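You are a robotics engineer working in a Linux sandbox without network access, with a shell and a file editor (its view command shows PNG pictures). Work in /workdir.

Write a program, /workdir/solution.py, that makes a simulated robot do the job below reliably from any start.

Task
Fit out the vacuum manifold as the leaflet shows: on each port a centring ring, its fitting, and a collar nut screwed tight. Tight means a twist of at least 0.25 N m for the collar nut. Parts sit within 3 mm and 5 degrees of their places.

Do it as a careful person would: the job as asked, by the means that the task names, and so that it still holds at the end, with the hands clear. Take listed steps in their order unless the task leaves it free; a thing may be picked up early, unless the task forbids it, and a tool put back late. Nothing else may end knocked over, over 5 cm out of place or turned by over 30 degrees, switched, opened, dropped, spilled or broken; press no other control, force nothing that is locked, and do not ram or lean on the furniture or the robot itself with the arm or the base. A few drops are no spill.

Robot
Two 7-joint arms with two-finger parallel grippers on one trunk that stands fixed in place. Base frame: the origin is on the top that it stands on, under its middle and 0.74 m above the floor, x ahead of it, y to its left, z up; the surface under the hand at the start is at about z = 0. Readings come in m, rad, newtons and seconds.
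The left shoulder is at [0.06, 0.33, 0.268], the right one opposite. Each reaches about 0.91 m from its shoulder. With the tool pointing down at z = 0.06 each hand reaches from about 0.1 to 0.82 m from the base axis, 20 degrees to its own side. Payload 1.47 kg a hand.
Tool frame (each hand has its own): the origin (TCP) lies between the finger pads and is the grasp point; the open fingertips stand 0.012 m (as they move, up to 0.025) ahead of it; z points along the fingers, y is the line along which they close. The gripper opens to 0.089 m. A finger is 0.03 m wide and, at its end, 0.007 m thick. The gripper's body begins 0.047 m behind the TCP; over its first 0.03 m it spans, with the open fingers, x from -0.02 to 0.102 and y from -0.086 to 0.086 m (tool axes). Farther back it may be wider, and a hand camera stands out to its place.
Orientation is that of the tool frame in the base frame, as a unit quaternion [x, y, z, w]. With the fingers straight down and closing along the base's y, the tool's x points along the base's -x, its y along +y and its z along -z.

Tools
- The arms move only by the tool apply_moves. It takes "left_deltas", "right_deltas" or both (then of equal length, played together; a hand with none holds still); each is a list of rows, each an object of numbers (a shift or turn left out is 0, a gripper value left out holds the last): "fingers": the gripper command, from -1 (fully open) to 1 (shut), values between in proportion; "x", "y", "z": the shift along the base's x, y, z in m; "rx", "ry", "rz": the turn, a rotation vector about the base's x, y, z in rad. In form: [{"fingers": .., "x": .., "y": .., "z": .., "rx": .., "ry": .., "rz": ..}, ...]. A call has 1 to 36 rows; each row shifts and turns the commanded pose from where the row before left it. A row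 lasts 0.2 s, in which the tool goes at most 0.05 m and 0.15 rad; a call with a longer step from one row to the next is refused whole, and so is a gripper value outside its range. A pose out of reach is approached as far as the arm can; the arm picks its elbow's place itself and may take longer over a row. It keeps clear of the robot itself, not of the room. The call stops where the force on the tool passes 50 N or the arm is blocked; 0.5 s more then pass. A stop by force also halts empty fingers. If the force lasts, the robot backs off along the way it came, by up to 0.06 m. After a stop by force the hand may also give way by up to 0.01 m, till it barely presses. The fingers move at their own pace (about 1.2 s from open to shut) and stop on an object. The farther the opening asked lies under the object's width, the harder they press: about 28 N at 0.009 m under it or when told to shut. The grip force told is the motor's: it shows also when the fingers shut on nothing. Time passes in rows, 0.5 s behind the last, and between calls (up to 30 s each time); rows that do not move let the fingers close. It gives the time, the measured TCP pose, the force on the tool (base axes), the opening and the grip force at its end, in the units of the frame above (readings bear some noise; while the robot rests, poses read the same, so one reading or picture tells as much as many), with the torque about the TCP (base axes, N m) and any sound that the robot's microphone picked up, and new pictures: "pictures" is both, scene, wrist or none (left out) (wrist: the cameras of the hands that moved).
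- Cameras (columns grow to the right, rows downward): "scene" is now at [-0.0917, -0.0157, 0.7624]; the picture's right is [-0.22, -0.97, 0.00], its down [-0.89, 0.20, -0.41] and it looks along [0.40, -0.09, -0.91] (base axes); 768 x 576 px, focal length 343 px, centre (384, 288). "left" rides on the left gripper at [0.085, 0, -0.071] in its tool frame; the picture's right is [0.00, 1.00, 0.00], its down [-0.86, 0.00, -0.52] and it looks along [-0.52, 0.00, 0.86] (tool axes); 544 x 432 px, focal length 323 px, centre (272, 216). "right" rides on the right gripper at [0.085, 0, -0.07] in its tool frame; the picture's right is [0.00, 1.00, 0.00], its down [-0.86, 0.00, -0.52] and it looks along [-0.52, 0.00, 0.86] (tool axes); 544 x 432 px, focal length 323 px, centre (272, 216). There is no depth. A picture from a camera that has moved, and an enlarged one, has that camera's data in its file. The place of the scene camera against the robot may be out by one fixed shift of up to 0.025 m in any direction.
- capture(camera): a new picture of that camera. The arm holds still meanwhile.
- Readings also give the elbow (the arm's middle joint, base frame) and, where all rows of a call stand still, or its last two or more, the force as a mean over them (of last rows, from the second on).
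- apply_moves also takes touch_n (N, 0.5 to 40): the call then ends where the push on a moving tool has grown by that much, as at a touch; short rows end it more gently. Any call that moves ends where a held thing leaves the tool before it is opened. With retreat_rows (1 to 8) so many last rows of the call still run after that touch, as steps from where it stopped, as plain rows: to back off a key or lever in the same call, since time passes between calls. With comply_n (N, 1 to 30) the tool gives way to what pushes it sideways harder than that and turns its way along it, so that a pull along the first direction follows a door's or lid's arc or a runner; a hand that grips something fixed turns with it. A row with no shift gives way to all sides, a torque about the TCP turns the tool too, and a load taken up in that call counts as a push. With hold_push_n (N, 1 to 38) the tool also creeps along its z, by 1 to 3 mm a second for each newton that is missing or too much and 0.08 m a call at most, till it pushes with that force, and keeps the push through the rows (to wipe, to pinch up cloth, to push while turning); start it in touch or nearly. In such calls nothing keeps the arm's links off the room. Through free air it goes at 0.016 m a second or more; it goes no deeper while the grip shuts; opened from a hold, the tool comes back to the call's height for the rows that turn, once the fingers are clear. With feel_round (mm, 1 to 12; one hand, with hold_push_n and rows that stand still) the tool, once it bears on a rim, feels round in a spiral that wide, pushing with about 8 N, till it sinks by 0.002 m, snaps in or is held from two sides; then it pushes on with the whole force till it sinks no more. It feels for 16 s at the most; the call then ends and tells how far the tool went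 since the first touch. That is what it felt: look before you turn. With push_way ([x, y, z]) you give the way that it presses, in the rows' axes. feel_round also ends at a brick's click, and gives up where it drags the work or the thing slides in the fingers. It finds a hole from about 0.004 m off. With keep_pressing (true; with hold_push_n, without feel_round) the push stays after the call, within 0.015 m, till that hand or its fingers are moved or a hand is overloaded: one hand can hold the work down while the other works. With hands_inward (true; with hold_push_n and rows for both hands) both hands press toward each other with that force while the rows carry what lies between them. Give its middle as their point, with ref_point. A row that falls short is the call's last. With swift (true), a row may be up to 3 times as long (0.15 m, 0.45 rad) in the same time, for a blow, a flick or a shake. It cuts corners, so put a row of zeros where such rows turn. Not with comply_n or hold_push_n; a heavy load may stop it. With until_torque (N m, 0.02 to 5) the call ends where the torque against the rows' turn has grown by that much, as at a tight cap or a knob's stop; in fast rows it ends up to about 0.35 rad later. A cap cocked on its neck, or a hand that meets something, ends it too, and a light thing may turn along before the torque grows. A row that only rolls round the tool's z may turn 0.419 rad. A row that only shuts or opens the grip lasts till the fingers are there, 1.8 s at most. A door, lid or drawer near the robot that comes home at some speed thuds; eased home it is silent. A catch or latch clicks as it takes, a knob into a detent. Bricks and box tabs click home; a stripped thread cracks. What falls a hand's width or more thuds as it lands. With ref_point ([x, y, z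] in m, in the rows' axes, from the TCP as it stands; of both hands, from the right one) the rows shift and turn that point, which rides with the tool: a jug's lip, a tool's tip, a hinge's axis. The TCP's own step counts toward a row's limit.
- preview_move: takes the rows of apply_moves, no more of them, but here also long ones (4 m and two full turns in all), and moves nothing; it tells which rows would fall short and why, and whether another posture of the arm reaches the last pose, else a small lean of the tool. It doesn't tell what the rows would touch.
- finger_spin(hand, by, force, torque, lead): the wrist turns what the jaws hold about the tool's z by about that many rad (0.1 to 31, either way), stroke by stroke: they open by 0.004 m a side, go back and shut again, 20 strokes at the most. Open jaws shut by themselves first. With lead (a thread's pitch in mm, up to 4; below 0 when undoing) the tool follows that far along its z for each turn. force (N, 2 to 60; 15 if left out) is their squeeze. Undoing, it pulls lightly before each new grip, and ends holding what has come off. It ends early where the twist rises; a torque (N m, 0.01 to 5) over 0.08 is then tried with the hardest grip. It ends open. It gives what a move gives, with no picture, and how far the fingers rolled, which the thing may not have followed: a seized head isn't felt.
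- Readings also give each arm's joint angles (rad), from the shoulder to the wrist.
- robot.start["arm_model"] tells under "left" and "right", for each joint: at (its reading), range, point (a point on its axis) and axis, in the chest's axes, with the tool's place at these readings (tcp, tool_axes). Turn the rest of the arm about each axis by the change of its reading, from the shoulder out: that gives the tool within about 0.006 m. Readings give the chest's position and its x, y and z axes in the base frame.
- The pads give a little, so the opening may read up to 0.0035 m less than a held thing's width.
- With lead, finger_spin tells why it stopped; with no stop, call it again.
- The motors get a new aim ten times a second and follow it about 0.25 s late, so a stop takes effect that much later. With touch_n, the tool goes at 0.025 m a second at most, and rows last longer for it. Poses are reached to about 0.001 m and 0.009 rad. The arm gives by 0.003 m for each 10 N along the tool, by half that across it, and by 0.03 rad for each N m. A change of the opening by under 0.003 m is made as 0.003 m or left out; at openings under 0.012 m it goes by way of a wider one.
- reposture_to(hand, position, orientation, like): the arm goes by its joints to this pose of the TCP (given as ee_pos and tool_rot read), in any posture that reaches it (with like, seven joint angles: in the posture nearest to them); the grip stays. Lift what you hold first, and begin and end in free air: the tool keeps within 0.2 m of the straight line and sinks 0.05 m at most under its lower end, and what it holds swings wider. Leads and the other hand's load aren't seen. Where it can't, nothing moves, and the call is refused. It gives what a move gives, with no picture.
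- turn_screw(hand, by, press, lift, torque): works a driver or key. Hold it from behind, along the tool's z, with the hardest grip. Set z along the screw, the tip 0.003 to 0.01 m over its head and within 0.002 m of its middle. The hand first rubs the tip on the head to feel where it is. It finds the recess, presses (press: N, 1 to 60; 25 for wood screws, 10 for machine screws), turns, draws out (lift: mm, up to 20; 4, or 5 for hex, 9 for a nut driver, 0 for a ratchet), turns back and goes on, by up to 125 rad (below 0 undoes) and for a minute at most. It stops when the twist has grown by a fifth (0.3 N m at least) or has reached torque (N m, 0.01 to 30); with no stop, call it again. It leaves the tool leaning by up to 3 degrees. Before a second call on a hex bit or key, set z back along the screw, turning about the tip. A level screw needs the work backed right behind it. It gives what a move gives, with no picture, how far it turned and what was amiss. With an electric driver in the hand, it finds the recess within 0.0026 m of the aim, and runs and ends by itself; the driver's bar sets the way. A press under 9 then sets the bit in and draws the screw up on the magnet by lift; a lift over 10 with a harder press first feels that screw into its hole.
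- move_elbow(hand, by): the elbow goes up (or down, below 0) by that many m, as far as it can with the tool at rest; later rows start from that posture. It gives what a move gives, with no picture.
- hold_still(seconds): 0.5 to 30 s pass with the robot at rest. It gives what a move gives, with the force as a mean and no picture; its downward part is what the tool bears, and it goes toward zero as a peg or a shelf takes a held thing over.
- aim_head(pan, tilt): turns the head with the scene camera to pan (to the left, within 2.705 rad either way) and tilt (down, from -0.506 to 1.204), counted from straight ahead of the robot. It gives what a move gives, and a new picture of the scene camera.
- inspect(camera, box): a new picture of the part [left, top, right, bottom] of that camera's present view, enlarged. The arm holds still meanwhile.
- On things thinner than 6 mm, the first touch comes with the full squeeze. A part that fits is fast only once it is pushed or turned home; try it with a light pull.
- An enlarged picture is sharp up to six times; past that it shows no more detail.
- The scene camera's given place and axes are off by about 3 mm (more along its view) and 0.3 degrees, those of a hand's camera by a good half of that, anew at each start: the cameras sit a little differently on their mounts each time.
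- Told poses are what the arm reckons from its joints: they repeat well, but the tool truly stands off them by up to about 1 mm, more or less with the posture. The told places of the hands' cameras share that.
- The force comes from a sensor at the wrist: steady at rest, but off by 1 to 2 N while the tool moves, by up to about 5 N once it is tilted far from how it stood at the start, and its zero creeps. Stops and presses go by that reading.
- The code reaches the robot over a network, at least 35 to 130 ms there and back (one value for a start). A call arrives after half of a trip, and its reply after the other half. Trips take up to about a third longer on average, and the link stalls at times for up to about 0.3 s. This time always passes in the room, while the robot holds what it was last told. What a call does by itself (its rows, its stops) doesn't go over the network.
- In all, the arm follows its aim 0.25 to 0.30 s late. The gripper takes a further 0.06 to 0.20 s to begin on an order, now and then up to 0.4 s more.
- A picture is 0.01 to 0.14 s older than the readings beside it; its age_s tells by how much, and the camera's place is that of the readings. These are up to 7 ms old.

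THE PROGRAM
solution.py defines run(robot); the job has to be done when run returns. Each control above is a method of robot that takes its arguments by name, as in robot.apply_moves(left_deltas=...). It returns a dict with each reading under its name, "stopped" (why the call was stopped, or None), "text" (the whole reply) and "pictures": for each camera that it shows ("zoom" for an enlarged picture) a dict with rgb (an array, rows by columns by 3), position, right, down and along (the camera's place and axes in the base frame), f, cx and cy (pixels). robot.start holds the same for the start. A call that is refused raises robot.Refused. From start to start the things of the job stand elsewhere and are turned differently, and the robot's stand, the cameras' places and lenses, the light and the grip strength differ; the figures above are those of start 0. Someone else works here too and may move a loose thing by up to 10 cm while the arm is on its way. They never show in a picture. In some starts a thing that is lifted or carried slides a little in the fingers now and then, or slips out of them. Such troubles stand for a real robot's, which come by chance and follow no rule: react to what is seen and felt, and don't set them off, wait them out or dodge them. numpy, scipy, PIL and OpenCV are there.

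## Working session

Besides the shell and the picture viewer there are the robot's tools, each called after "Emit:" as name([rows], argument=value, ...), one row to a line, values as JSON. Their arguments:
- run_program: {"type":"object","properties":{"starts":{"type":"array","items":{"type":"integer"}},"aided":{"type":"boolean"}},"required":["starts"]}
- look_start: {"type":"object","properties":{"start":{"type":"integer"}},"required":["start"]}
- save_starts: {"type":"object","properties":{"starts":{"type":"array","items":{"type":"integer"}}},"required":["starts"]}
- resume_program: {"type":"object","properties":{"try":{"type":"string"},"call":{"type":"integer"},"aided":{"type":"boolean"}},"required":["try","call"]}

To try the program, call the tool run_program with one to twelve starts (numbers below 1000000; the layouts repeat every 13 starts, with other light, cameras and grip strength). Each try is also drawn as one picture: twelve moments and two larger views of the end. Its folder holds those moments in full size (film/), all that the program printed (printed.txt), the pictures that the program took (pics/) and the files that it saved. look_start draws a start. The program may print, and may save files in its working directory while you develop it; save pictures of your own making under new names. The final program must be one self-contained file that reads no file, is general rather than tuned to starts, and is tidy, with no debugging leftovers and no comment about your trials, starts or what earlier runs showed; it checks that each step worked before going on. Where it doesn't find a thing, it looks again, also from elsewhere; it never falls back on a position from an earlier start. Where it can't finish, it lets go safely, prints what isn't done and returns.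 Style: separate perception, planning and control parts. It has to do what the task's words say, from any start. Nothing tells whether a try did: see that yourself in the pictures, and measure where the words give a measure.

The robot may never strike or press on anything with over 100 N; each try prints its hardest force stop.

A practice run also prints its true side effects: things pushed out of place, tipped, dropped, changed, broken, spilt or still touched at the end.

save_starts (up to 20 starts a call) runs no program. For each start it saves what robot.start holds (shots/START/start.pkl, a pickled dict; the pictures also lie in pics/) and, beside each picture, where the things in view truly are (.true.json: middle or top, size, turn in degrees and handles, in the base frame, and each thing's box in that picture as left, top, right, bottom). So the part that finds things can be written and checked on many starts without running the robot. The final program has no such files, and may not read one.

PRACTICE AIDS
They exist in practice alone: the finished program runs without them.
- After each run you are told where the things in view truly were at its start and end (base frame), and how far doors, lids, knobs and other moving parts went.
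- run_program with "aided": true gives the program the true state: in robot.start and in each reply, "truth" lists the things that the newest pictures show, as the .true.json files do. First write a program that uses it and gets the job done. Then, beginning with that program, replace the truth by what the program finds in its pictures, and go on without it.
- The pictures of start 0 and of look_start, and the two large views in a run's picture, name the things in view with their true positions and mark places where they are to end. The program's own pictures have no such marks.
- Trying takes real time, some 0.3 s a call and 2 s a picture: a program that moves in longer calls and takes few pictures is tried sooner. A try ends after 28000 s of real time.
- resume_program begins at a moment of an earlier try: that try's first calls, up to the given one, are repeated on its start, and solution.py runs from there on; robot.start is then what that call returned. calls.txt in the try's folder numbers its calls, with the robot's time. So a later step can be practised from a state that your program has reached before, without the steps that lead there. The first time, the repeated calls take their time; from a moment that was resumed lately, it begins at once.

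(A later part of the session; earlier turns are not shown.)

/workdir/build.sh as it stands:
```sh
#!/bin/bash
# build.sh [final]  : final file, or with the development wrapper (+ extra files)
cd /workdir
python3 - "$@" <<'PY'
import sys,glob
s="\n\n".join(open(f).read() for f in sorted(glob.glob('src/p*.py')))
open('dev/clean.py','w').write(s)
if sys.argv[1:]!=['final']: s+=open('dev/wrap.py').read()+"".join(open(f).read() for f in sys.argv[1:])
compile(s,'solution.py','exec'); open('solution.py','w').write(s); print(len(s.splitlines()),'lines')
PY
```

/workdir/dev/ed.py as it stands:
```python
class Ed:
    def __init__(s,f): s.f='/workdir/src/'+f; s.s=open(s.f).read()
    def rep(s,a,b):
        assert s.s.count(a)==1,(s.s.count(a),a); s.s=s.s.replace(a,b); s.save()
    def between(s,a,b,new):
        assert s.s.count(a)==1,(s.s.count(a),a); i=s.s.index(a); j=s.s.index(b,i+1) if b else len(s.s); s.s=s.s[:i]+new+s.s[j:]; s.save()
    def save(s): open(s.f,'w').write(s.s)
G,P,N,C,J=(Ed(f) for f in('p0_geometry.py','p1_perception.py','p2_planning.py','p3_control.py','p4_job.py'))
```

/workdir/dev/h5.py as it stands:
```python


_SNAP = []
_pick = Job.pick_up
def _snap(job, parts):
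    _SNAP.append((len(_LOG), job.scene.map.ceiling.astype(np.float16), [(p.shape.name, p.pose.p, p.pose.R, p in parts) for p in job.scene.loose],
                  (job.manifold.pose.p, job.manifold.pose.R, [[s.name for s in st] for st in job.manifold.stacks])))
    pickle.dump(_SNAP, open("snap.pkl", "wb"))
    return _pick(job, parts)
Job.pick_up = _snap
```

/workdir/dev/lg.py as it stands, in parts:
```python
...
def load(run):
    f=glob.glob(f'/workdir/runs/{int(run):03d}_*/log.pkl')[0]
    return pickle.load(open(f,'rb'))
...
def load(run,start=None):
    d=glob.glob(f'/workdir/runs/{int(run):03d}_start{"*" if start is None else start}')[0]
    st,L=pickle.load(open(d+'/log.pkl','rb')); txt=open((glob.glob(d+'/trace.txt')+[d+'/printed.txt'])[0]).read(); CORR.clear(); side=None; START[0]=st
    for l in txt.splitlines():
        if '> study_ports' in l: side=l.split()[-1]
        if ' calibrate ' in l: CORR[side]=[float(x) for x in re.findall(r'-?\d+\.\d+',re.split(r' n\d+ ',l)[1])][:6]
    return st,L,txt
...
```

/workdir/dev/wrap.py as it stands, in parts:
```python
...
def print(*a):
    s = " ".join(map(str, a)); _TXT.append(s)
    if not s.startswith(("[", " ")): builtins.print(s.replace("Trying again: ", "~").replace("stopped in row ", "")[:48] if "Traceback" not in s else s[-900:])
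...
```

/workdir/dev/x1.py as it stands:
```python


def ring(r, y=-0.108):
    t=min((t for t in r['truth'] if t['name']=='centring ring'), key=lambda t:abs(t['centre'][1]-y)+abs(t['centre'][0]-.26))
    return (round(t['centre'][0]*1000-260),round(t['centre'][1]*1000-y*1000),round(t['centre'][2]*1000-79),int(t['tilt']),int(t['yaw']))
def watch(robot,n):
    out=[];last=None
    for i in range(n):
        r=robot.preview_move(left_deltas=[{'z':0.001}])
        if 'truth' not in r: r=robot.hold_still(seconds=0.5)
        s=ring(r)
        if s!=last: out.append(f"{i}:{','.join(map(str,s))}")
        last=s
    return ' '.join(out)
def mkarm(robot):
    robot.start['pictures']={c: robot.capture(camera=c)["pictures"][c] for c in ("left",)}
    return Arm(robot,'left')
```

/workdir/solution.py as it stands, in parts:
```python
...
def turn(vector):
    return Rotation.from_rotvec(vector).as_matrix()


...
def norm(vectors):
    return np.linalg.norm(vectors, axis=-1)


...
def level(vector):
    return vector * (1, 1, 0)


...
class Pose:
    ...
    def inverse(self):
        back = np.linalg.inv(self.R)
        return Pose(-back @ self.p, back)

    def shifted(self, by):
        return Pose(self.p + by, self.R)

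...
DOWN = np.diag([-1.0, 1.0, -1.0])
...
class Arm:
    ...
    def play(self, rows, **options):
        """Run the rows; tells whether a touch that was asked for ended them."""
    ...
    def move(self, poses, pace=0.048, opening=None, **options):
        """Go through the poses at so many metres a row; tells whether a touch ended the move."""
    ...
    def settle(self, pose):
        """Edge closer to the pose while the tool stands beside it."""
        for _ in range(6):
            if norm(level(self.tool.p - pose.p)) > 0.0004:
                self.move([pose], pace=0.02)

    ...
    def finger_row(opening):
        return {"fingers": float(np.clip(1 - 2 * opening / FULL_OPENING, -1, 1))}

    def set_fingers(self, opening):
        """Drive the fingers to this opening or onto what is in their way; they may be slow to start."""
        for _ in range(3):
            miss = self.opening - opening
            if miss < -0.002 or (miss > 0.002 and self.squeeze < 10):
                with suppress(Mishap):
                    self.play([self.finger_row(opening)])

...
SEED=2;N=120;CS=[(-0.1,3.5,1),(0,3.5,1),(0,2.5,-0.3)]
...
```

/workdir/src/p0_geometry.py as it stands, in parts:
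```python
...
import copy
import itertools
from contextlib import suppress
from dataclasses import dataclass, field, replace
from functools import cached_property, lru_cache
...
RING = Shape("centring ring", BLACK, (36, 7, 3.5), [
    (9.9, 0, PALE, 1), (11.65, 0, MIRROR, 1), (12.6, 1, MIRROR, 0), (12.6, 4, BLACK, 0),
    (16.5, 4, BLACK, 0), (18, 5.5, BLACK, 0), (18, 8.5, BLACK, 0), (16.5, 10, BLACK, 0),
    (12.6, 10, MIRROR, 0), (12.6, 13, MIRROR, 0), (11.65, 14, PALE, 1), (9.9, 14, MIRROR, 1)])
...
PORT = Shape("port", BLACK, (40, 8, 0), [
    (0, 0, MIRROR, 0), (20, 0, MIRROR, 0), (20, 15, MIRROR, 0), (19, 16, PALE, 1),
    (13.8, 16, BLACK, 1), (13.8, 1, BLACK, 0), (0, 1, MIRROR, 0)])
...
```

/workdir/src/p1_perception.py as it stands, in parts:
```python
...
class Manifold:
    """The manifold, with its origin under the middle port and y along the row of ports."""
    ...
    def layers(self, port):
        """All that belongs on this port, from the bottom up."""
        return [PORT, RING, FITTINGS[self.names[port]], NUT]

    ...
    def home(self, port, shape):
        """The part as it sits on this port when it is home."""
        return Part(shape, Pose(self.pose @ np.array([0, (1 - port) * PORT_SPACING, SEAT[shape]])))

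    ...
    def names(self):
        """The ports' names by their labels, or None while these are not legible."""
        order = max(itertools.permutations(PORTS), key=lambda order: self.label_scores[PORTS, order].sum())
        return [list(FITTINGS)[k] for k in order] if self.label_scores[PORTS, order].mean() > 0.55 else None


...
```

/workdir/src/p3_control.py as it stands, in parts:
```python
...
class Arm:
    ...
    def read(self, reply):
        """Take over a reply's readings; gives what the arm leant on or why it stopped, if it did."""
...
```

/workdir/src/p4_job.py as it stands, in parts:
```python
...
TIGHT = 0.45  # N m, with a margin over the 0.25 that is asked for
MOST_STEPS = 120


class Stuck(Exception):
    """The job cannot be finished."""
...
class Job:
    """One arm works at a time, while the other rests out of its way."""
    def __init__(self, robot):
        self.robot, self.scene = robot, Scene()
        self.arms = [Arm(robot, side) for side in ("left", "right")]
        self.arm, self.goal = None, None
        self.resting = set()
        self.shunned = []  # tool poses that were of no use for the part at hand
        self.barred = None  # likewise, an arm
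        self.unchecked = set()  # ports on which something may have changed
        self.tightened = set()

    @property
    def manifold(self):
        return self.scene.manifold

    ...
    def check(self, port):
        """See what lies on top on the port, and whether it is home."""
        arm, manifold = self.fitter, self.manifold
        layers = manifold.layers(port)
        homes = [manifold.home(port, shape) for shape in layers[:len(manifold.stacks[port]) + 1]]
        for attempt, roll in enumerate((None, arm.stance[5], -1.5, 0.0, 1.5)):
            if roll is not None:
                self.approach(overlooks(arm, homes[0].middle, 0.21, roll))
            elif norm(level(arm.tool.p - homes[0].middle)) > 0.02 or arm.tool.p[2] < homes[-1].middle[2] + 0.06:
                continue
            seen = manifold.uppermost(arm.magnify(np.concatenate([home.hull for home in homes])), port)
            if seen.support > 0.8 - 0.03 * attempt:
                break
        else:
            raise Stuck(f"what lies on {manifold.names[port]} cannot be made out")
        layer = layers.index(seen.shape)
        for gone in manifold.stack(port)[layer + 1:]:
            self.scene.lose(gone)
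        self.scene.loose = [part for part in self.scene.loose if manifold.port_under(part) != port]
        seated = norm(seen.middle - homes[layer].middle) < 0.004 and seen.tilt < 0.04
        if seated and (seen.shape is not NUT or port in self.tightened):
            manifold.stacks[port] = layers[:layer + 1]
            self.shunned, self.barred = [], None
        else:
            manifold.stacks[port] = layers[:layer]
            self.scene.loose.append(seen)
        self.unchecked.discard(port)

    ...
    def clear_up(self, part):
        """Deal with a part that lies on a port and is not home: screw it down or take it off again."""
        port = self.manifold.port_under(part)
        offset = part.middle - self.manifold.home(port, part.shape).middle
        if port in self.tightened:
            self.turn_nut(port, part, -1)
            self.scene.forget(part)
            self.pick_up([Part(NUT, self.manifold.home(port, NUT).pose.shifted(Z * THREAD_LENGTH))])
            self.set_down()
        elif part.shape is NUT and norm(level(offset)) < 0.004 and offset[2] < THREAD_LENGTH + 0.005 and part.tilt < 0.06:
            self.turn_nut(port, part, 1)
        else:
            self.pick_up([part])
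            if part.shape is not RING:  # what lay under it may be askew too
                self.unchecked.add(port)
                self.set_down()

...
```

```bash
cd /workdir; cat > dev/x4.py <<'E'
def run(robot):
    import json
    arm=mkarm(robot); rng=np.random.default_rng(SEED); log=[]
    def raw():
        r=robot.preview_move(left_deltas=[{'z':0.001}])
        return min((t for t in r['truth'] if t['name']=='centring ring'), key=lambda t:norm(level(np.array(t['centre'])-arm.tool.p)))
    def now():
        t=raw(); return (*[round(v*1000) for v in t['centre']],int(t['tilt']),int(t['yaw']))
    B=np.array([0.345,-0.08,0]); Pt=np.array([0.26,-0.1079,0])
    def over(p,z,R): return Pose(level(p)+Z*z,R)
    R=arm.aim.R
    arm.move([over(arm.aim.p,.125,R),over(B,.125,R),over(B,.04,R)],pace=0.02); arm.move([over(B,.0298,R)],touch_n=3); print(now())
    for op in (0.035,0.038,0.05):
        with suppress(Mishap): arm.play([arm.finger_row(op)])
        print(arm.opening,arm.squeeze,now())
    for k in range(N):
        lean,ov,h=CS[k%len(CS)]
        try:
            c=np.array(raw()['centre']); yaw=rng.uniform(-.3,.3); R=turn(Z*yaw)@DOWN@turn(Y*lean)
            off=R@np.array([0.008*np.clip(4*R[2,0],-1,1),0,ov/1000-0.0241])
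            arm.move([Pose(c+off+Z*0.01,R)],pace=0.02); arm.move([Pose(c+off,R)],touch_n=5); arm.set_fingers(0.0318)
            rel=arm.tool.inverse()@np.array(raw()['centre'])
            R2=turn(Z*rng.uniform(-.3,.3))@DOWN@turn(Y*lean)
            def at(p,z,R): return Pose(level(p)+Z*z-R@rel,R)
            arm.move([at(c,.1,R),at(Pt,.1,R2),at(Pt,.087,R2)],pace=0.03); arm.settle(at(Pt,.087,R2))
            arm.move([at(Pt,.079+h/1000,R2)],pace=0.001,touch_n=3)
            f=arm.force.tolist(); z=round(arm.tool.p[2]*1000,1)
            a=now(); arm.set_fingers(0.05); b=now(); d=now()
            log.append((lean,ov,h,z,f,a,b,d))
            if b[3]>0 or abs((d[4]-a[4]+180)%360-180)>1: print(k,lean,ov,h,z,f,a,d); robot.hold_still(seconds=2)
        except Mishap as m: print(k,'slip',end=' '); arm.set_fingers(0.05)
        for tries in range(4):
            try:
                t=raw(); c=np.array(t['centre'])
                if c[2]<0.05: break
                arm.move([Pose(c+Z*0.0215,DOWN)],pace=0.02,touch_n=5); arm.set_fingers(0.0318)
                arm.move([over(c,.125,DOWN),over(B,.125,DOWN),over(B,.035,DOWN),over(B,.030,DOWN)],pace=0.03)
            except Mishap as m: print(k,'slip2',end=' ')
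            arm.set_fingers(0.05)
        t=raw()
        if t['centre'][2]>0.008 or abs(t['centre'][0]-0.26)<0.06: print('lost',now()); break
        if norm(level(arm.tool.p-t['centre']))>0.01: arm.move([over(arm.tool.p,.125,DOWN),over(np.array(t['centre']),.125,DOWN)])
    json.dump(log,open('cyc.json','w'))
    from collections import Counter
    print(len(log),sorted(Counter((*l[:3],l[5][2]) for l in log).items()))
E
bash build.sh final; cat dev/x1.py >> solution.py; echo "SEED=2;N=120;CS=[(-0.1,3.5,1),(0,3.5,1),(0,2.5,-0.3)]" >> solution.py; cat dev/x4.py >> solution.py
```

```text
1854 lines
```

Emit:
resume_program(try="036_start203", call=85, aided=true)

```text
start 203: the program crashed; ended at 1125 s after 1015 calls; force stops 0; side effects: none; picture: runs/048_start203/film.png
truly, at the start (base frame, m): centring ring middle [0.347, -0.041, 0.007], turned 88.0 degrees; vent plug middle [0.443, 0.181, 0.024], turned 10.0 degrees; centring ring middle [0.403, -0.047, 0.007], turned 3.0 degrees; vacuum sensor middle [0.347, 0.046, 0.026], turned -8.0 degrees; centring ring middle [0.289, 0.182, 0.007], turned 11.0 degrees; hose nozzle middle [0.145, -0.093, 0.024], turned -59.0 degrees; collar nut middle [0.4, -0.15, 0.013], turned 120.0 degrees; collar nut middle [0.144, -0.188, 0.013], turned 71.0 degrees; collar nut middle [0.323, -0.334, 0.013], turned -71.0 degrees; stirrer gland middle [0.262, -0.469, 0.077], turned -90.0 degrees; leaflet middle [0.56, -0.173, 0.133], turned -91.0 degrees; scrap tray middle [0.29, 0.287, 0.018], turned -90.0 degrees; stem thermometer middle [0.2, -0.469, 0.049], turned -90.0 degrees; paddle stirrer middle [0.475, -0.565, 0.09], turned -90.0 degrees; hand nut middle [0.26, 0.426, 0.084], turned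 -90.0 degrees
truly, at the end (base frame, m): 
(344, -80, 9, 1, 4)
0.0357 0.4 (344, -80, 7, 0, 4)
0.0388 0.1 (344, -80, 7, 0, 4)
0.0496 0.0 (344, -80, 7, 0, 4)
27 slip2 40 0 3.5 1 101.0 [-0.2, -0.3, 0.7] (260, -108, 81, 0, -2) (261, -108, 79, 0, 2)
49 slip2 Traceback (most recent call last):
  File "<frozen runpy>", line 203, in _run_module_as_main
  File "<frozen runpy>", line 88, in _run_code
  File "solution.py", line 1906, in run
    t=raw(); c=np.array(t['centre'])
  File "solution.py", line 1878, in raw
    return min((t for t in r['truth'] if t['name']=='centring ring'), key=lambda t:norm(level(np.array(t['centre'])-arm.tool.p)))
ValueError: min() iterable argument is empty
```

```bash
cd /workdir; python3 - <<'E'
import json,collections
for r in ('045','048'):
    import os
    f=f'runs/{r}_start203/cyc.json'
    if os.path.exists(f): print(r,json.load(open(f))[-3:])
E
cat > dev/rel2.py <<'E'
import pickle,glob,sys,numpy as np,collections
rows=collections.defaultdict(list)
for f in sorted(sum((glob.glob(f'runs/{int(r):03d}_start*/log.pkl') for r in sys.argv[1:]),[])):
    st,log=pickle.load(open(f,'rb'))
    L=[(n,k,r) for n,k,r in log if isinstance(r,dict) and 'left_ee_pos' in r and 'truth' in r]
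    for i,(n,k,r) in enumerate(L[:-1]):
        if i==0: continue
        prev=L[i-1][2]
        for s in('left','right'):
            if n=='apply_moves' and prev[s+'_gripper_force']>1 and r[s+'_opening']>prev[s+'_opening']+0.008 and 0.09<prev[s+'_ee_pos'][2]<0.135 and prev[s+'_opening']<0.04:
                p=np.array(prev[s+'_ee_pos']); isring=prev[s+'_opening']>0.03
                def part(r):
                    c=[t for t in r['truth'] if (t['name']=='centring ring')==isring and np.linalg.norm(np.array(t['centre'])-p)<0.04]
                    return c[0] if c else None
                a,c=part(prev),part(L[i+1][2])
                if a and c: rows[a['name']].append((abs((c['yaw']-a['yaw']+180)%360-180),a['yaw'],a['centre'][2],round(prev[s+'_ft_force'][2]-r[s+'_ft_force'][2],1),c['tilt']))
for k,v in rows.items():
    v.sort(reverse=True); print(k,len(v),np.bincount(np.minimum([int(r[0]) for r in v],10)),v[:7])
    print('   touching',sum(r[3]>1 for r in v),'kicks',sum(r[3]>1 and r[0]>1 for r in v))
    print('   by z',sorted((z,sum(r[2]==z for r in v),sum(r[2]==z and r[0]>1 for r in v)) for z in {r[2] for r in v}))
E
python3 dev/rel2.py $(seq 14 35)
```

```text
045 [[1, [0, 0, 1, 0, 17], [0, 0, 0, 0, 17], [0, 0, 0, 0, 17]], [2, [0, 0, 1, 0, 17], [0, 0, 0, 0, 17], [0, 0, 0, 0, 17]], [2.5, [8, 2, 10, 33, 60], [7, -2, 4, 33, 67], [7, -2, 4, 33, 67]]]
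centring ring 162 [114  42   1   1   0   2   1   0   0   0   1] [(13.0, 133.0, 0.08, 0.4, 0), (6.0, 92.0, 0.081, -0.3, 0), (5.0, -68.0, 0.081, -0.5, 0), (5.0, -110.0, 0.08, 0.2, 0), (3.0, 115.0, 0.08, 0.4, 0), (2.0, -19.0, 0.08, 1.0, 0), (1.0, 163.0, 0.08, 2.2, 0)]
   touching 19 kicks 0
   by z [(0.079, 3, 0), (0.08, 132, 4), (0.081, 24, 2), (0.082, 3, 0)]
vent plug 47 [33  9  3  2] [(3.0, -8.0, 0.107, -0.8, 0), (3.0, -19.0, 0.108, -1.0, 0), (2.0, -1.0, 0.107, -1.2, 0), (2.0, -41.0, 0.107, -1.4, 0), (2.0, -93.0, 0.107, -1.5, 0), (1.0, 148.0, 0.106, -0.4, 0), (1.0, 144.0, 0.106, -1.2, 0)]
   touching 1 kicks 0
   by z [(0.105, 1, 0), (0.106, 32, 0), (0.107, 12, 4), (0.108, 2, 1)]
vacuum sensor 50 [23 21  6] [(2.0, 116.0, 0.109, -0.9, 0), (2.0, 107.0, 0.109, -0.7, 0), (2.0, 27.0, 0.109, -0.9, 0), (2.0, -51.0, 0.109, -0.4, 0), (2.0, -84.0, 0.111, -0.3, 0), (2.0, -151.0, 0.109, -0.7, 0), (1.0, 116.0, 0.109, -0.9, 0)]
   touching 0 kicks 0
   by z [(0.108, 4, 0), (0.109, 39, 5), (0.11, 6, 0), (0.111, 1, 1)]
hose nozzle 48 [14 27  6  1] [(3.0, 46.0, 0.108, -0.5, 0), (2.0, 109.0, 0.106, -0.6, 0), (2.0, 37.0, 0.107, -0.6, 0), (2.0, -16.0, 0.107, -0.9, 0), (2.0, -54.0, 0.108, -0.1, 0), (2.0, -70.0, 0.108, -0.4, 0), (2.0, -173.0, 0.108, 0.3, 0)]
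   touching 0 kicks 0
   by z [(0.106, 3, 1), (0.107, 37, 2), (0.108, 7, 4), (0.109, 1, 0)]
```

```bash
cd /workdir; cat > dev/x3.py <<'E'
def run(robot):
    import json
    from collections import Counter
    arm=mkarm(robot); rng=np.random.default_rng(SEED); log=[]
    def now(): return ring(robot.preview_move(left_deltas=[{'z':0.001}]))
    arm.move([arm.tool.shifted(-Z*0.002)],pace=0.001,touch_n=3); arm.set_fingers(0.05)
    yaw=0; c=np.array([0.2598,-0.1079,0.1003]); s=now()
    try:
      for k in range(N):
        h=HS[k%len(HS)]
        askew=max(map(abs,s[:3]))>2 or s[3]>1
        if askew:
            print('askew',k,s)
            if abs(s[2])>15 or (len(log)>6 and all(l[0]==-8 for l in log[-6:])): break
        try:
            g=c+(np.array(s[:3])/1000+Z*0.001 if askew else 0)
            if askew: yaw=rng.uniform(-1,1)
            arm.move([Pose(g,turn(Z*yaw)@DOWN)],pace=0.02); arm.set_fingers(0.0318); g=arm.tool.p.copy()
            yaw=float(np.clip(yaw+rng.normal(0,0.1),-.4,.4)) if not askew else yaw; R=turn(Z*yaw)@DOWN
            p=np.r_[c[:2]+rng.normal(0,0.0002,2)-np.array([s[0],0])/1500*(not askew),g[2]]
            arm.move([arm.aim.shifted(Z*0.007),Pose(p+Z*0.008,R)],pace=0.02)
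            arm.move([Pose(p+Z*0.005,R),Pose(p+Z*0.003,R),Pose(p+Z*0.002,R),Pose(p+Z*max(h,1)/1000,R),Pose(p+Z*h/1000,R)],pace=0.004,touch_n=3)
        except Mishap as m: h=-9
        if askew: h=-8
        f=arm.force.tolist(); dz=round((arm.tool.p[2]-g[2])*1000,1)
        a=now(); arm.set_fingers(0.05); s=now()
        log.append((h,dz,f,a,s))
        if s[3]>0 or abs(s[4]-a[4])>1: print(k,h,dz,f[2],a,s); robot.hold_still(seconds=2); s=now()
    finally:
      json.dump(log,open('cyc.json','w'))
      print(len(log),sorted(Counter((l[0],l[3][2]) for l in log).items()))
E
bash build.sh final; cat dev/x1.py >> solution.py; echo "SEED=2;N=400;HS=[-1,1]" >> solution.py; cat dev/x3.py >> solution.py
```

```text
1854 lines
```

Emit:
resume_program(try="036_start203", call=85, aided=true)

```text
start 203: the program ran to its end; ended at 1672 s after 1501 calls; force stops 0; side effects: none; picture: runs/049_start203/film.png
truly, at the start (base frame, m): centring ring middle [0.347, -0.041, 0.007], turned 88.0 degrees; vent plug middle [0.443, 0.181, 0.024], turned 10.0 degrees; centring ring middle [0.403, -0.047, 0.007], turned 3.0 degrees; vacuum sensor middle [0.347, 0.046, 0.026], turned -8.0 degrees; centring ring middle [0.289, 0.182, 0.007], turned 11.0 degrees; hose nozzle middle [0.145, -0.093, 0.024], turned -59.0 degrees; collar nut middle [0.4, -0.15, 0.013], turned 120.0 degrees; collar nut middle [0.144, -0.188, 0.013], turned 71.0 degrees; collar nut middle [0.323, -0.334, 0.013], turned -71.0 degrees; stirrer gland middle [0.262, -0.469, 0.077], turned -90.0 degrees; leaflet middle [0.56, -0.173, 0.133], turned -91.0 degrees; scrap tray middle [0.29, 0.287, 0.018], turned -90.0 degrees; stem thermometer middle [0.2, -0.469, 0.049], turned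 -90.0 degrees; paddle stirrer middle [0.475, -0.565, 0.09], turned -90.0 degrees; hand nut middle [0.26, 0.426, 0.084], turned -90.0 degrees
truly, at the end (base frame, m): centring ring middle [0.26, -0.018, 0.079], turned 117.0 degrees; vent plug middle [0.443, 0.181, 0.024], turned 10.0 degrees; centring ring middle [0.256, -0.102, 0.079], turned 48.0 degrees; vacuum sensor middle [0.347, 0.046, 0.026], turned -8.0 degrees; centring ring middle [0.289, 0.182, 0.007], turned 11.0 degrees; hose nozzle middle [0.145, -0.093, 0.024], turned -59.0 degrees; collar nut middle [0.4, -0.15, 0.013], turned 120.0 degrees; collar nut middle [0.144, -0.188, 0.013], turned 71.0 degrees; collar nut middle [0.323, -0.334, 0.013], turned -71.0 degrees; stirrer gland middle [0.262, -0.469, 0.077], turned -90.0 degrees; stem thermometer middle [0.2, -0.469, 0.049], turned -90.0 degrees; leaflet middle [0.56, -0.173, 0.133], turned -91.0 degrees; thermometer pocket middle [0.138, -0.469, 0.05], turned -90.0 degrees; glass kettle middle [0.303, -0.725, 0.07], turned -90.0 degrees; gland cap middle [0.3, -0.58, 0.007], turned -90.0 degrees; head plate middle [0.152, -0.595, 0.022], turned 90.0 degrees
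68 -1 1.0 -0.2 (0, 0, 1, 5, 34) (0, 0, 1, 5, 34)
askew 69 (0, 0, 1, 5, 34)
153 1 1.0 0.4 (-1, 0, 1, 3, 46) (0, 0, 0, 0, 44)
206 -1 1.0 0.3 (0, 0, 1, 5, 44) (0, 0, 3, 0, 55)
askew 207 (-4, 6, 0, 0, 48)
askew 208 (-4, 6, 0, 0, 48)
askew 209 (-4, 6, 0, 0, 48)
askew 210 (-4, 6, 0, 0, 48)
askew 211 (-4, 6, 0, 0, 48)
askew 212 (-4, 6, 0, 0, 48)
askew 213 (-4, 6, 0, 0, 48)
213 [((-9, 0), 4), ((-8, 0), 6), ((-8, 2), 1), ((-1, 0), 94), ((-1, 1), 5), ((-1, 2), 3), ((1, 0), 7), ((1, 1), 78), ((1, 2), 15)]
```

```bash
cd /workdir && python3 - <<'E'
exec(open('dev/ed.py').read())
G.rep("import itertools\n","import itertools\nfrom collections import Counter\n")
J.rep("MOST_STEPS = 120\n","MOST_STEPS = 120\nMOST_ATTEMPTS = 10  # at one part that lies on a port and is not home\n")
J.rep("        self.tightened = set()\n","        self.tightened = set()\n        self.attempts = Counter()\n")
J.rep("""            manifold.stacks[port] = layers[:layer + 1]
            self.shunned, self.barred = [], None
""","""            if seen.shape not in manifold.stacks[port]:
                self.shunned, self.barred = [], None
            manifold.stacks[port] = layers[:layer + 1]
""")
J.rep("""        offset = part.middle - self.manifold.home(port, part.shape).middle
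        if port in self.tightened:
""","""        offset = part.middle - self.manifold.home(port, part.shape).middle
        self.attempts[port, part.shape] += 1
        if self.attempts[port, part.shape] > MOST_ATTEMPTS:
            raise Stuck(f"the {part.shape.name} on {self.manifold.names[port]} cannot be put right")
        if port in self.tightened:
""")
E
bash build.sh dev/h5.py
```

```text
1940 lines
```

Emit:
run_program(starts=[203,206], aided=true)

```text
start 203: the program ran to its end; ended at 820 s after 295 calls; force stops 0; side effects: none; picture: runs/050_start203/film.png
truly, at the start (base frame, m): centring ring middle [0.347, -0.041, 0.007], turned 88.0 degrees; vent plug middle [0.443, 0.181, 0.024], turned 10.0 degrees; centring ring middle [0.403, -0.047, 0.007], turned 3.0 degrees; vacuum sensor middle [0.347, 0.046, 0.026], turned -8.0 degrees; centring ring middle [0.289, 0.182, 0.007], turned 11.0 degrees; hose nozzle middle [0.145, -0.093, 0.024], turned -59.0 degrees; collar nut middle [0.4, -0.15, 0.013], turned 120.0 degrees; collar nut middle [0.144, -0.188, 0.013], turned 71.0 degrees; collar nut middle [0.323, -0.334, 0.013], turned -71.0 degrees; stirrer gland middle [0.262, -0.469, 0.077], turned -90.0 degrees; leaflet middle [0.56, -0.173, 0.133], turned -91.0 degrees; scrap tray middle [0.29, 0.287, 0.018], turned -90.0 degrees; stem thermometer middle [0.2, -0.469, 0.049], turned -90.0 degrees; paddle stirrer middle [0.475, -0.565, 0.09], turned -90.0 degrees; hand nut middle [0.26, 0.426, 0.084], turned -90.0 degrees
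truly, at the end (base frame, m): vent plug middle [0.261, -0.018, 0.106], turned -31.0 degrees; vacuum sensor middle [0.26, -0.108, 0.108], turned -29.0 degrees; hose nozzle middle [0.26, -0.198, 0.106], turned -49.0 degrees; collar nut middle [0.26, -0.198, 0.08], turned -163.0 degrees; collar nut middle [0.26, -0.108, 0.08], turned 32.0 degrees; collar nut middle [0.26, -0.018, 0.08], turned -43.0 degrees; hand nut middle [0.26, 0.518, 0.084], turned -90.0 degrees; stirrer gland middle [0.262, -0.469, 0.077], turned -90.0 degrees; stem thermometer middle [0.2, -0.469, 0.049], turned -90.0 degrees; pump cover middle [0.26, 0.472, 0.077], turned -90.0 degrees; hand nut middle [0.26, 0.426, 0.084], turned -90.0 degrees; bearing plate middle [0.26, 0.472, 0.061], turned -90.0 degrees; wear plate middle [0.26, 0.472, 0.052], turned -90.0 degrees; thermometer pocket middle [0.138, -0.469, 0.05], turned -90.0 degrees; glass kettle middle [0.303, -0.725, 0.07], turned -90.0 degrees; gland cap middle [0.3, -0.58, 0.007], turned -90.0 degrees
The manifold is fitted out.
sim 819.9 real 797 cpu 102 calls 295 pics 71

start 206: the program ran to its end; ended at 742 s after 307 calls; force stops 0; side effects: none; picture: runs/050_start206/film.png
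truly, at the start (base frame, m): centring ring middle [0.399, -0.063, 0.007], turned -87.0 degrees; vent plug middle [0.166, 0.112, 0.024], turned 148.0 degrees; centring ring middle [0.392, 0.019, 0.007], turned 65.0 degrees; vacuum sensor middle [0.191, 0.183, 0.026], turned 127.0 degrees; centring ring middle [0.47, 0.171, 0.007], turned 52.0 degrees; hose nozzle middle [0.153, -0.039, 0.024], turned 149.0 degrees; collar nut middle [0.212, -0.32, 0.013], turned 175.0 degrees; collar nut middle [0.365, -0.298, 0.013], turned -16.0 degrees; collar nut middle [0.342, -0.161, 0.013], turned -153.0 degrees; leaflet middle [0.579, -0.106, 0.133], turned -91.0 degrees; paddle stirrer middle [0.475, -0.565, 0.09], turned -90.0 degrees; stirrer gland middle [0.262, -0.469, 0.077], turned -90.0 degrees; scrap tray middle [0.29, 0.287, 0.018], turned -90.0 degrees; stem thermometer middle [0.2, -0.469, 0.049], turned -90.0 degrees; gland cap middle [0.3, -0.58, 0.007], turned -90.0 degrees; hand nut middle [0.26, 0.426, 0.084], turned -90.0 degrees
truly, at the end (base frame, m): vent plug middle [0.259, -0.018, 0.106], turned 149.0 degrees; vacuum sensor middle [0.26, -0.108, 0.108], turned 107.0 degrees; hose nozzle middle [0.26, -0.198, 0.106], turned 157.0 degrees; collar nut middle [0.26, -0.198, 0.08], turned -129.0 degrees; collar nut middle [0.26, -0.108, 0.08], turned -17.0 degrees; collar nut middle [0.26, -0.018, 0.08], turned 168.0 degrees; hand nut middle [0.26, 0.518, 0.084], turned -90.0 degrees; stirrer gland middle [0.262, -0.469, 0.077], turned -90.0 degrees; stem thermometer middle [0.2, -0.469, 0.049], turned -90.0 degrees; pump cover middle [0.26, 0.472, 0.077], turned -90.0 degrees; hand nut middle [0.26, 0.426, 0.084], turned -90.0 degrees; bearing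 plate middle [0.26, 0.472, 0.061], turned -90.0 degrees; wear plate middle [0.26, 0.472, 0.052], turned -90.0 degrees; thermometer pocket middle [0.138, -0.469, 0.05], turned -90.0 degrees; glass kettle middle [0.303, -0.725, 0.07], turned -90.0 degrees; gland cap middle [0.3, -0.58, 0.007], turned -90.0 degrees
~21 (left hand): the held thing left the tool; t
The manifold is fitted out.
sim 742.2 real 696 cpu 58 calls 307 pics 71
```

```bash
cd /workdir && cat > dev/h6.py <<'E'


_init = Job.__init__
def _preset(job, robot):
    _init(job, robot)
    m = job.scene.manifold = Manifold(Pose(np.array([0.26, -0.108, 0.0])))
    m.label_scores = np.eye(3); m.stacks[0] = [PORT, RING]; job.unchecked = {1}; job.arms[0].eye.calibrated = True
    c = job.scene.map.cells
    job.scene.map.ceiling[(c[..., 0] < 0.48) & (abs(c[..., 1]) < 0.4)] = 0
Job.__init__ = _preset
E
bash build.sh dev/h6.py
```

```text
1940 lines
```

Emit:
resume_program(try="036_start203", call=88, aided=true)

```text
start 203: the program ran to its end; ended at 422 s after 237 calls; force stops 0; side effects: none; picture: runs/051_start203/film.png
truly, at the start (base frame, m): centring ring middle [0.347, -0.041, 0.007], turned 88.0 degrees; vent plug middle [0.443, 0.181, 0.024], turned 10.0 degrees; centring ring middle [0.403, -0.047, 0.007], turned 3.0 degrees; vacuum sensor middle [0.347, 0.046, 0.026], turned -8.0 degrees; centring ring middle [0.289, 0.182, 0.007], turned 11.0 degrees; hose nozzle middle [0.145, -0.093, 0.024], turned -59.0 degrees; collar nut middle [0.4, -0.15, 0.013], turned 120.0 degrees; collar nut middle [0.144, -0.188, 0.013], turned 71.0 degrees; collar nut middle [0.323, -0.334, 0.013], turned -71.0 degrees; stirrer gland middle [0.262, -0.469, 0.077], turned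 -90.0 degrees; leaflet middle [0.56, -0.173, 0.133], turned -91.0 degrees; scrap tray middle [0.29, 0.287, 0.018], turned -90.0 degrees; stem thermometer middle [0.2, -0.469, 0.049], turned -90.0 degrees; paddle stirrer middle [0.475, -0.565, 0.09], turned -90.0 degrees; hand nut middle [0.26, 0.426, 0.084], turned -90.0 degrees
truly, at the end (base frame, m): centring ring middle [0.26, -0.018, 0.079], turned 117.0 degrees; vent plug middle [0.443, 0.181, 0.024], turned 10.0 degrees; centring ring middle [0.267, -0.109, 0.079], turned -27.0 degrees; vacuum sensor middle [0.347, 0.046, 0.026], turned -8.0 degrees; centring ring middle [0.289, 0.182, 0.007], turned 11.0 degrees; hose nozzle middle [0.145, -0.093, 0.024], turned -59.0 degrees; collar nut middle [0.4, -0.15, 0.013], turned 120.0 degrees; collar nut middle [0.144, -0.188, 0.013], turned 71.0 degrees; collar nut middle [0.323, -0.334, 0.013], turned -71.0 degrees; hand nut middle [0.26, 0.518, 0.084], turned -90.0 degrees; stirrer gland middle [0.262, -0.469, 0.077], turned -90.0 degrees; stem thermometer middle [0.2, -0.469, 0.049], turned -90.0 degrees; pump cover middle [0.26, 0.472, 0.077], turned -90.0 degrees; hand nut middle [0.26, 0.426, 0.084], turned -90.0 degrees; bearing plate middle [0.26, 0.472, 0.061], turned -90.0 degrees; wear plate middle [0.26, 0.472, 0.052], turned -90.0 degrees
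~3 (left hand): the held thing left the tool; th
~3 (left hand): the held thing left the tool; th
~the centring ring did not come along.
~3 (left hand): the held thing left the tool; th
~3 (left hand): the held thing left the tool; th
~3 (left hand): the held thing left the tool; th
~3 (left hand): the held thing left the tool; th
~3 (left hand): the held thing left the tool; th
~3 (left hand): the held thing left the tool; th
~3 (left hand): the held thing left the tool; th
Stopped: the centring ring on GAUGE cannot be pu
Not done: the centring ring on GAUGE, the centri
sim 421.7 real 367 cpu 78 calls 235 pics 86
```

```bash
cd /workdir && bash build.sh final && cp solution.py dev/final_v4.py && diff dev/final_v3.py solution.py; grep -n -i -E "open\(|pickle|truth|debug|trial|start [0-9]" solution.py
```

```text
1861 lines
7a8
> from collections import Counter
1414a1416
> MOST_ATTEMPTS = 10  # at one part that lies on a port and is not home
1436a1439
>         self.attempts = Counter()
1662a1666,1667
>             if seen.shape not in manifold.stacks[port]:
>                 self.shunned, self.barred = [], None
1664d1668
<             self.shunned, self.barred = [], None
1802a1807,1809
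>         self.attempts[port, part.shape] += 1
>         if self.attempts[port, part.shape] > MOST_ATTEMPTS:
>             raise Stuck(f"the {part.shape.name} on {self.manifold.names[port]} cannot be put right")
```

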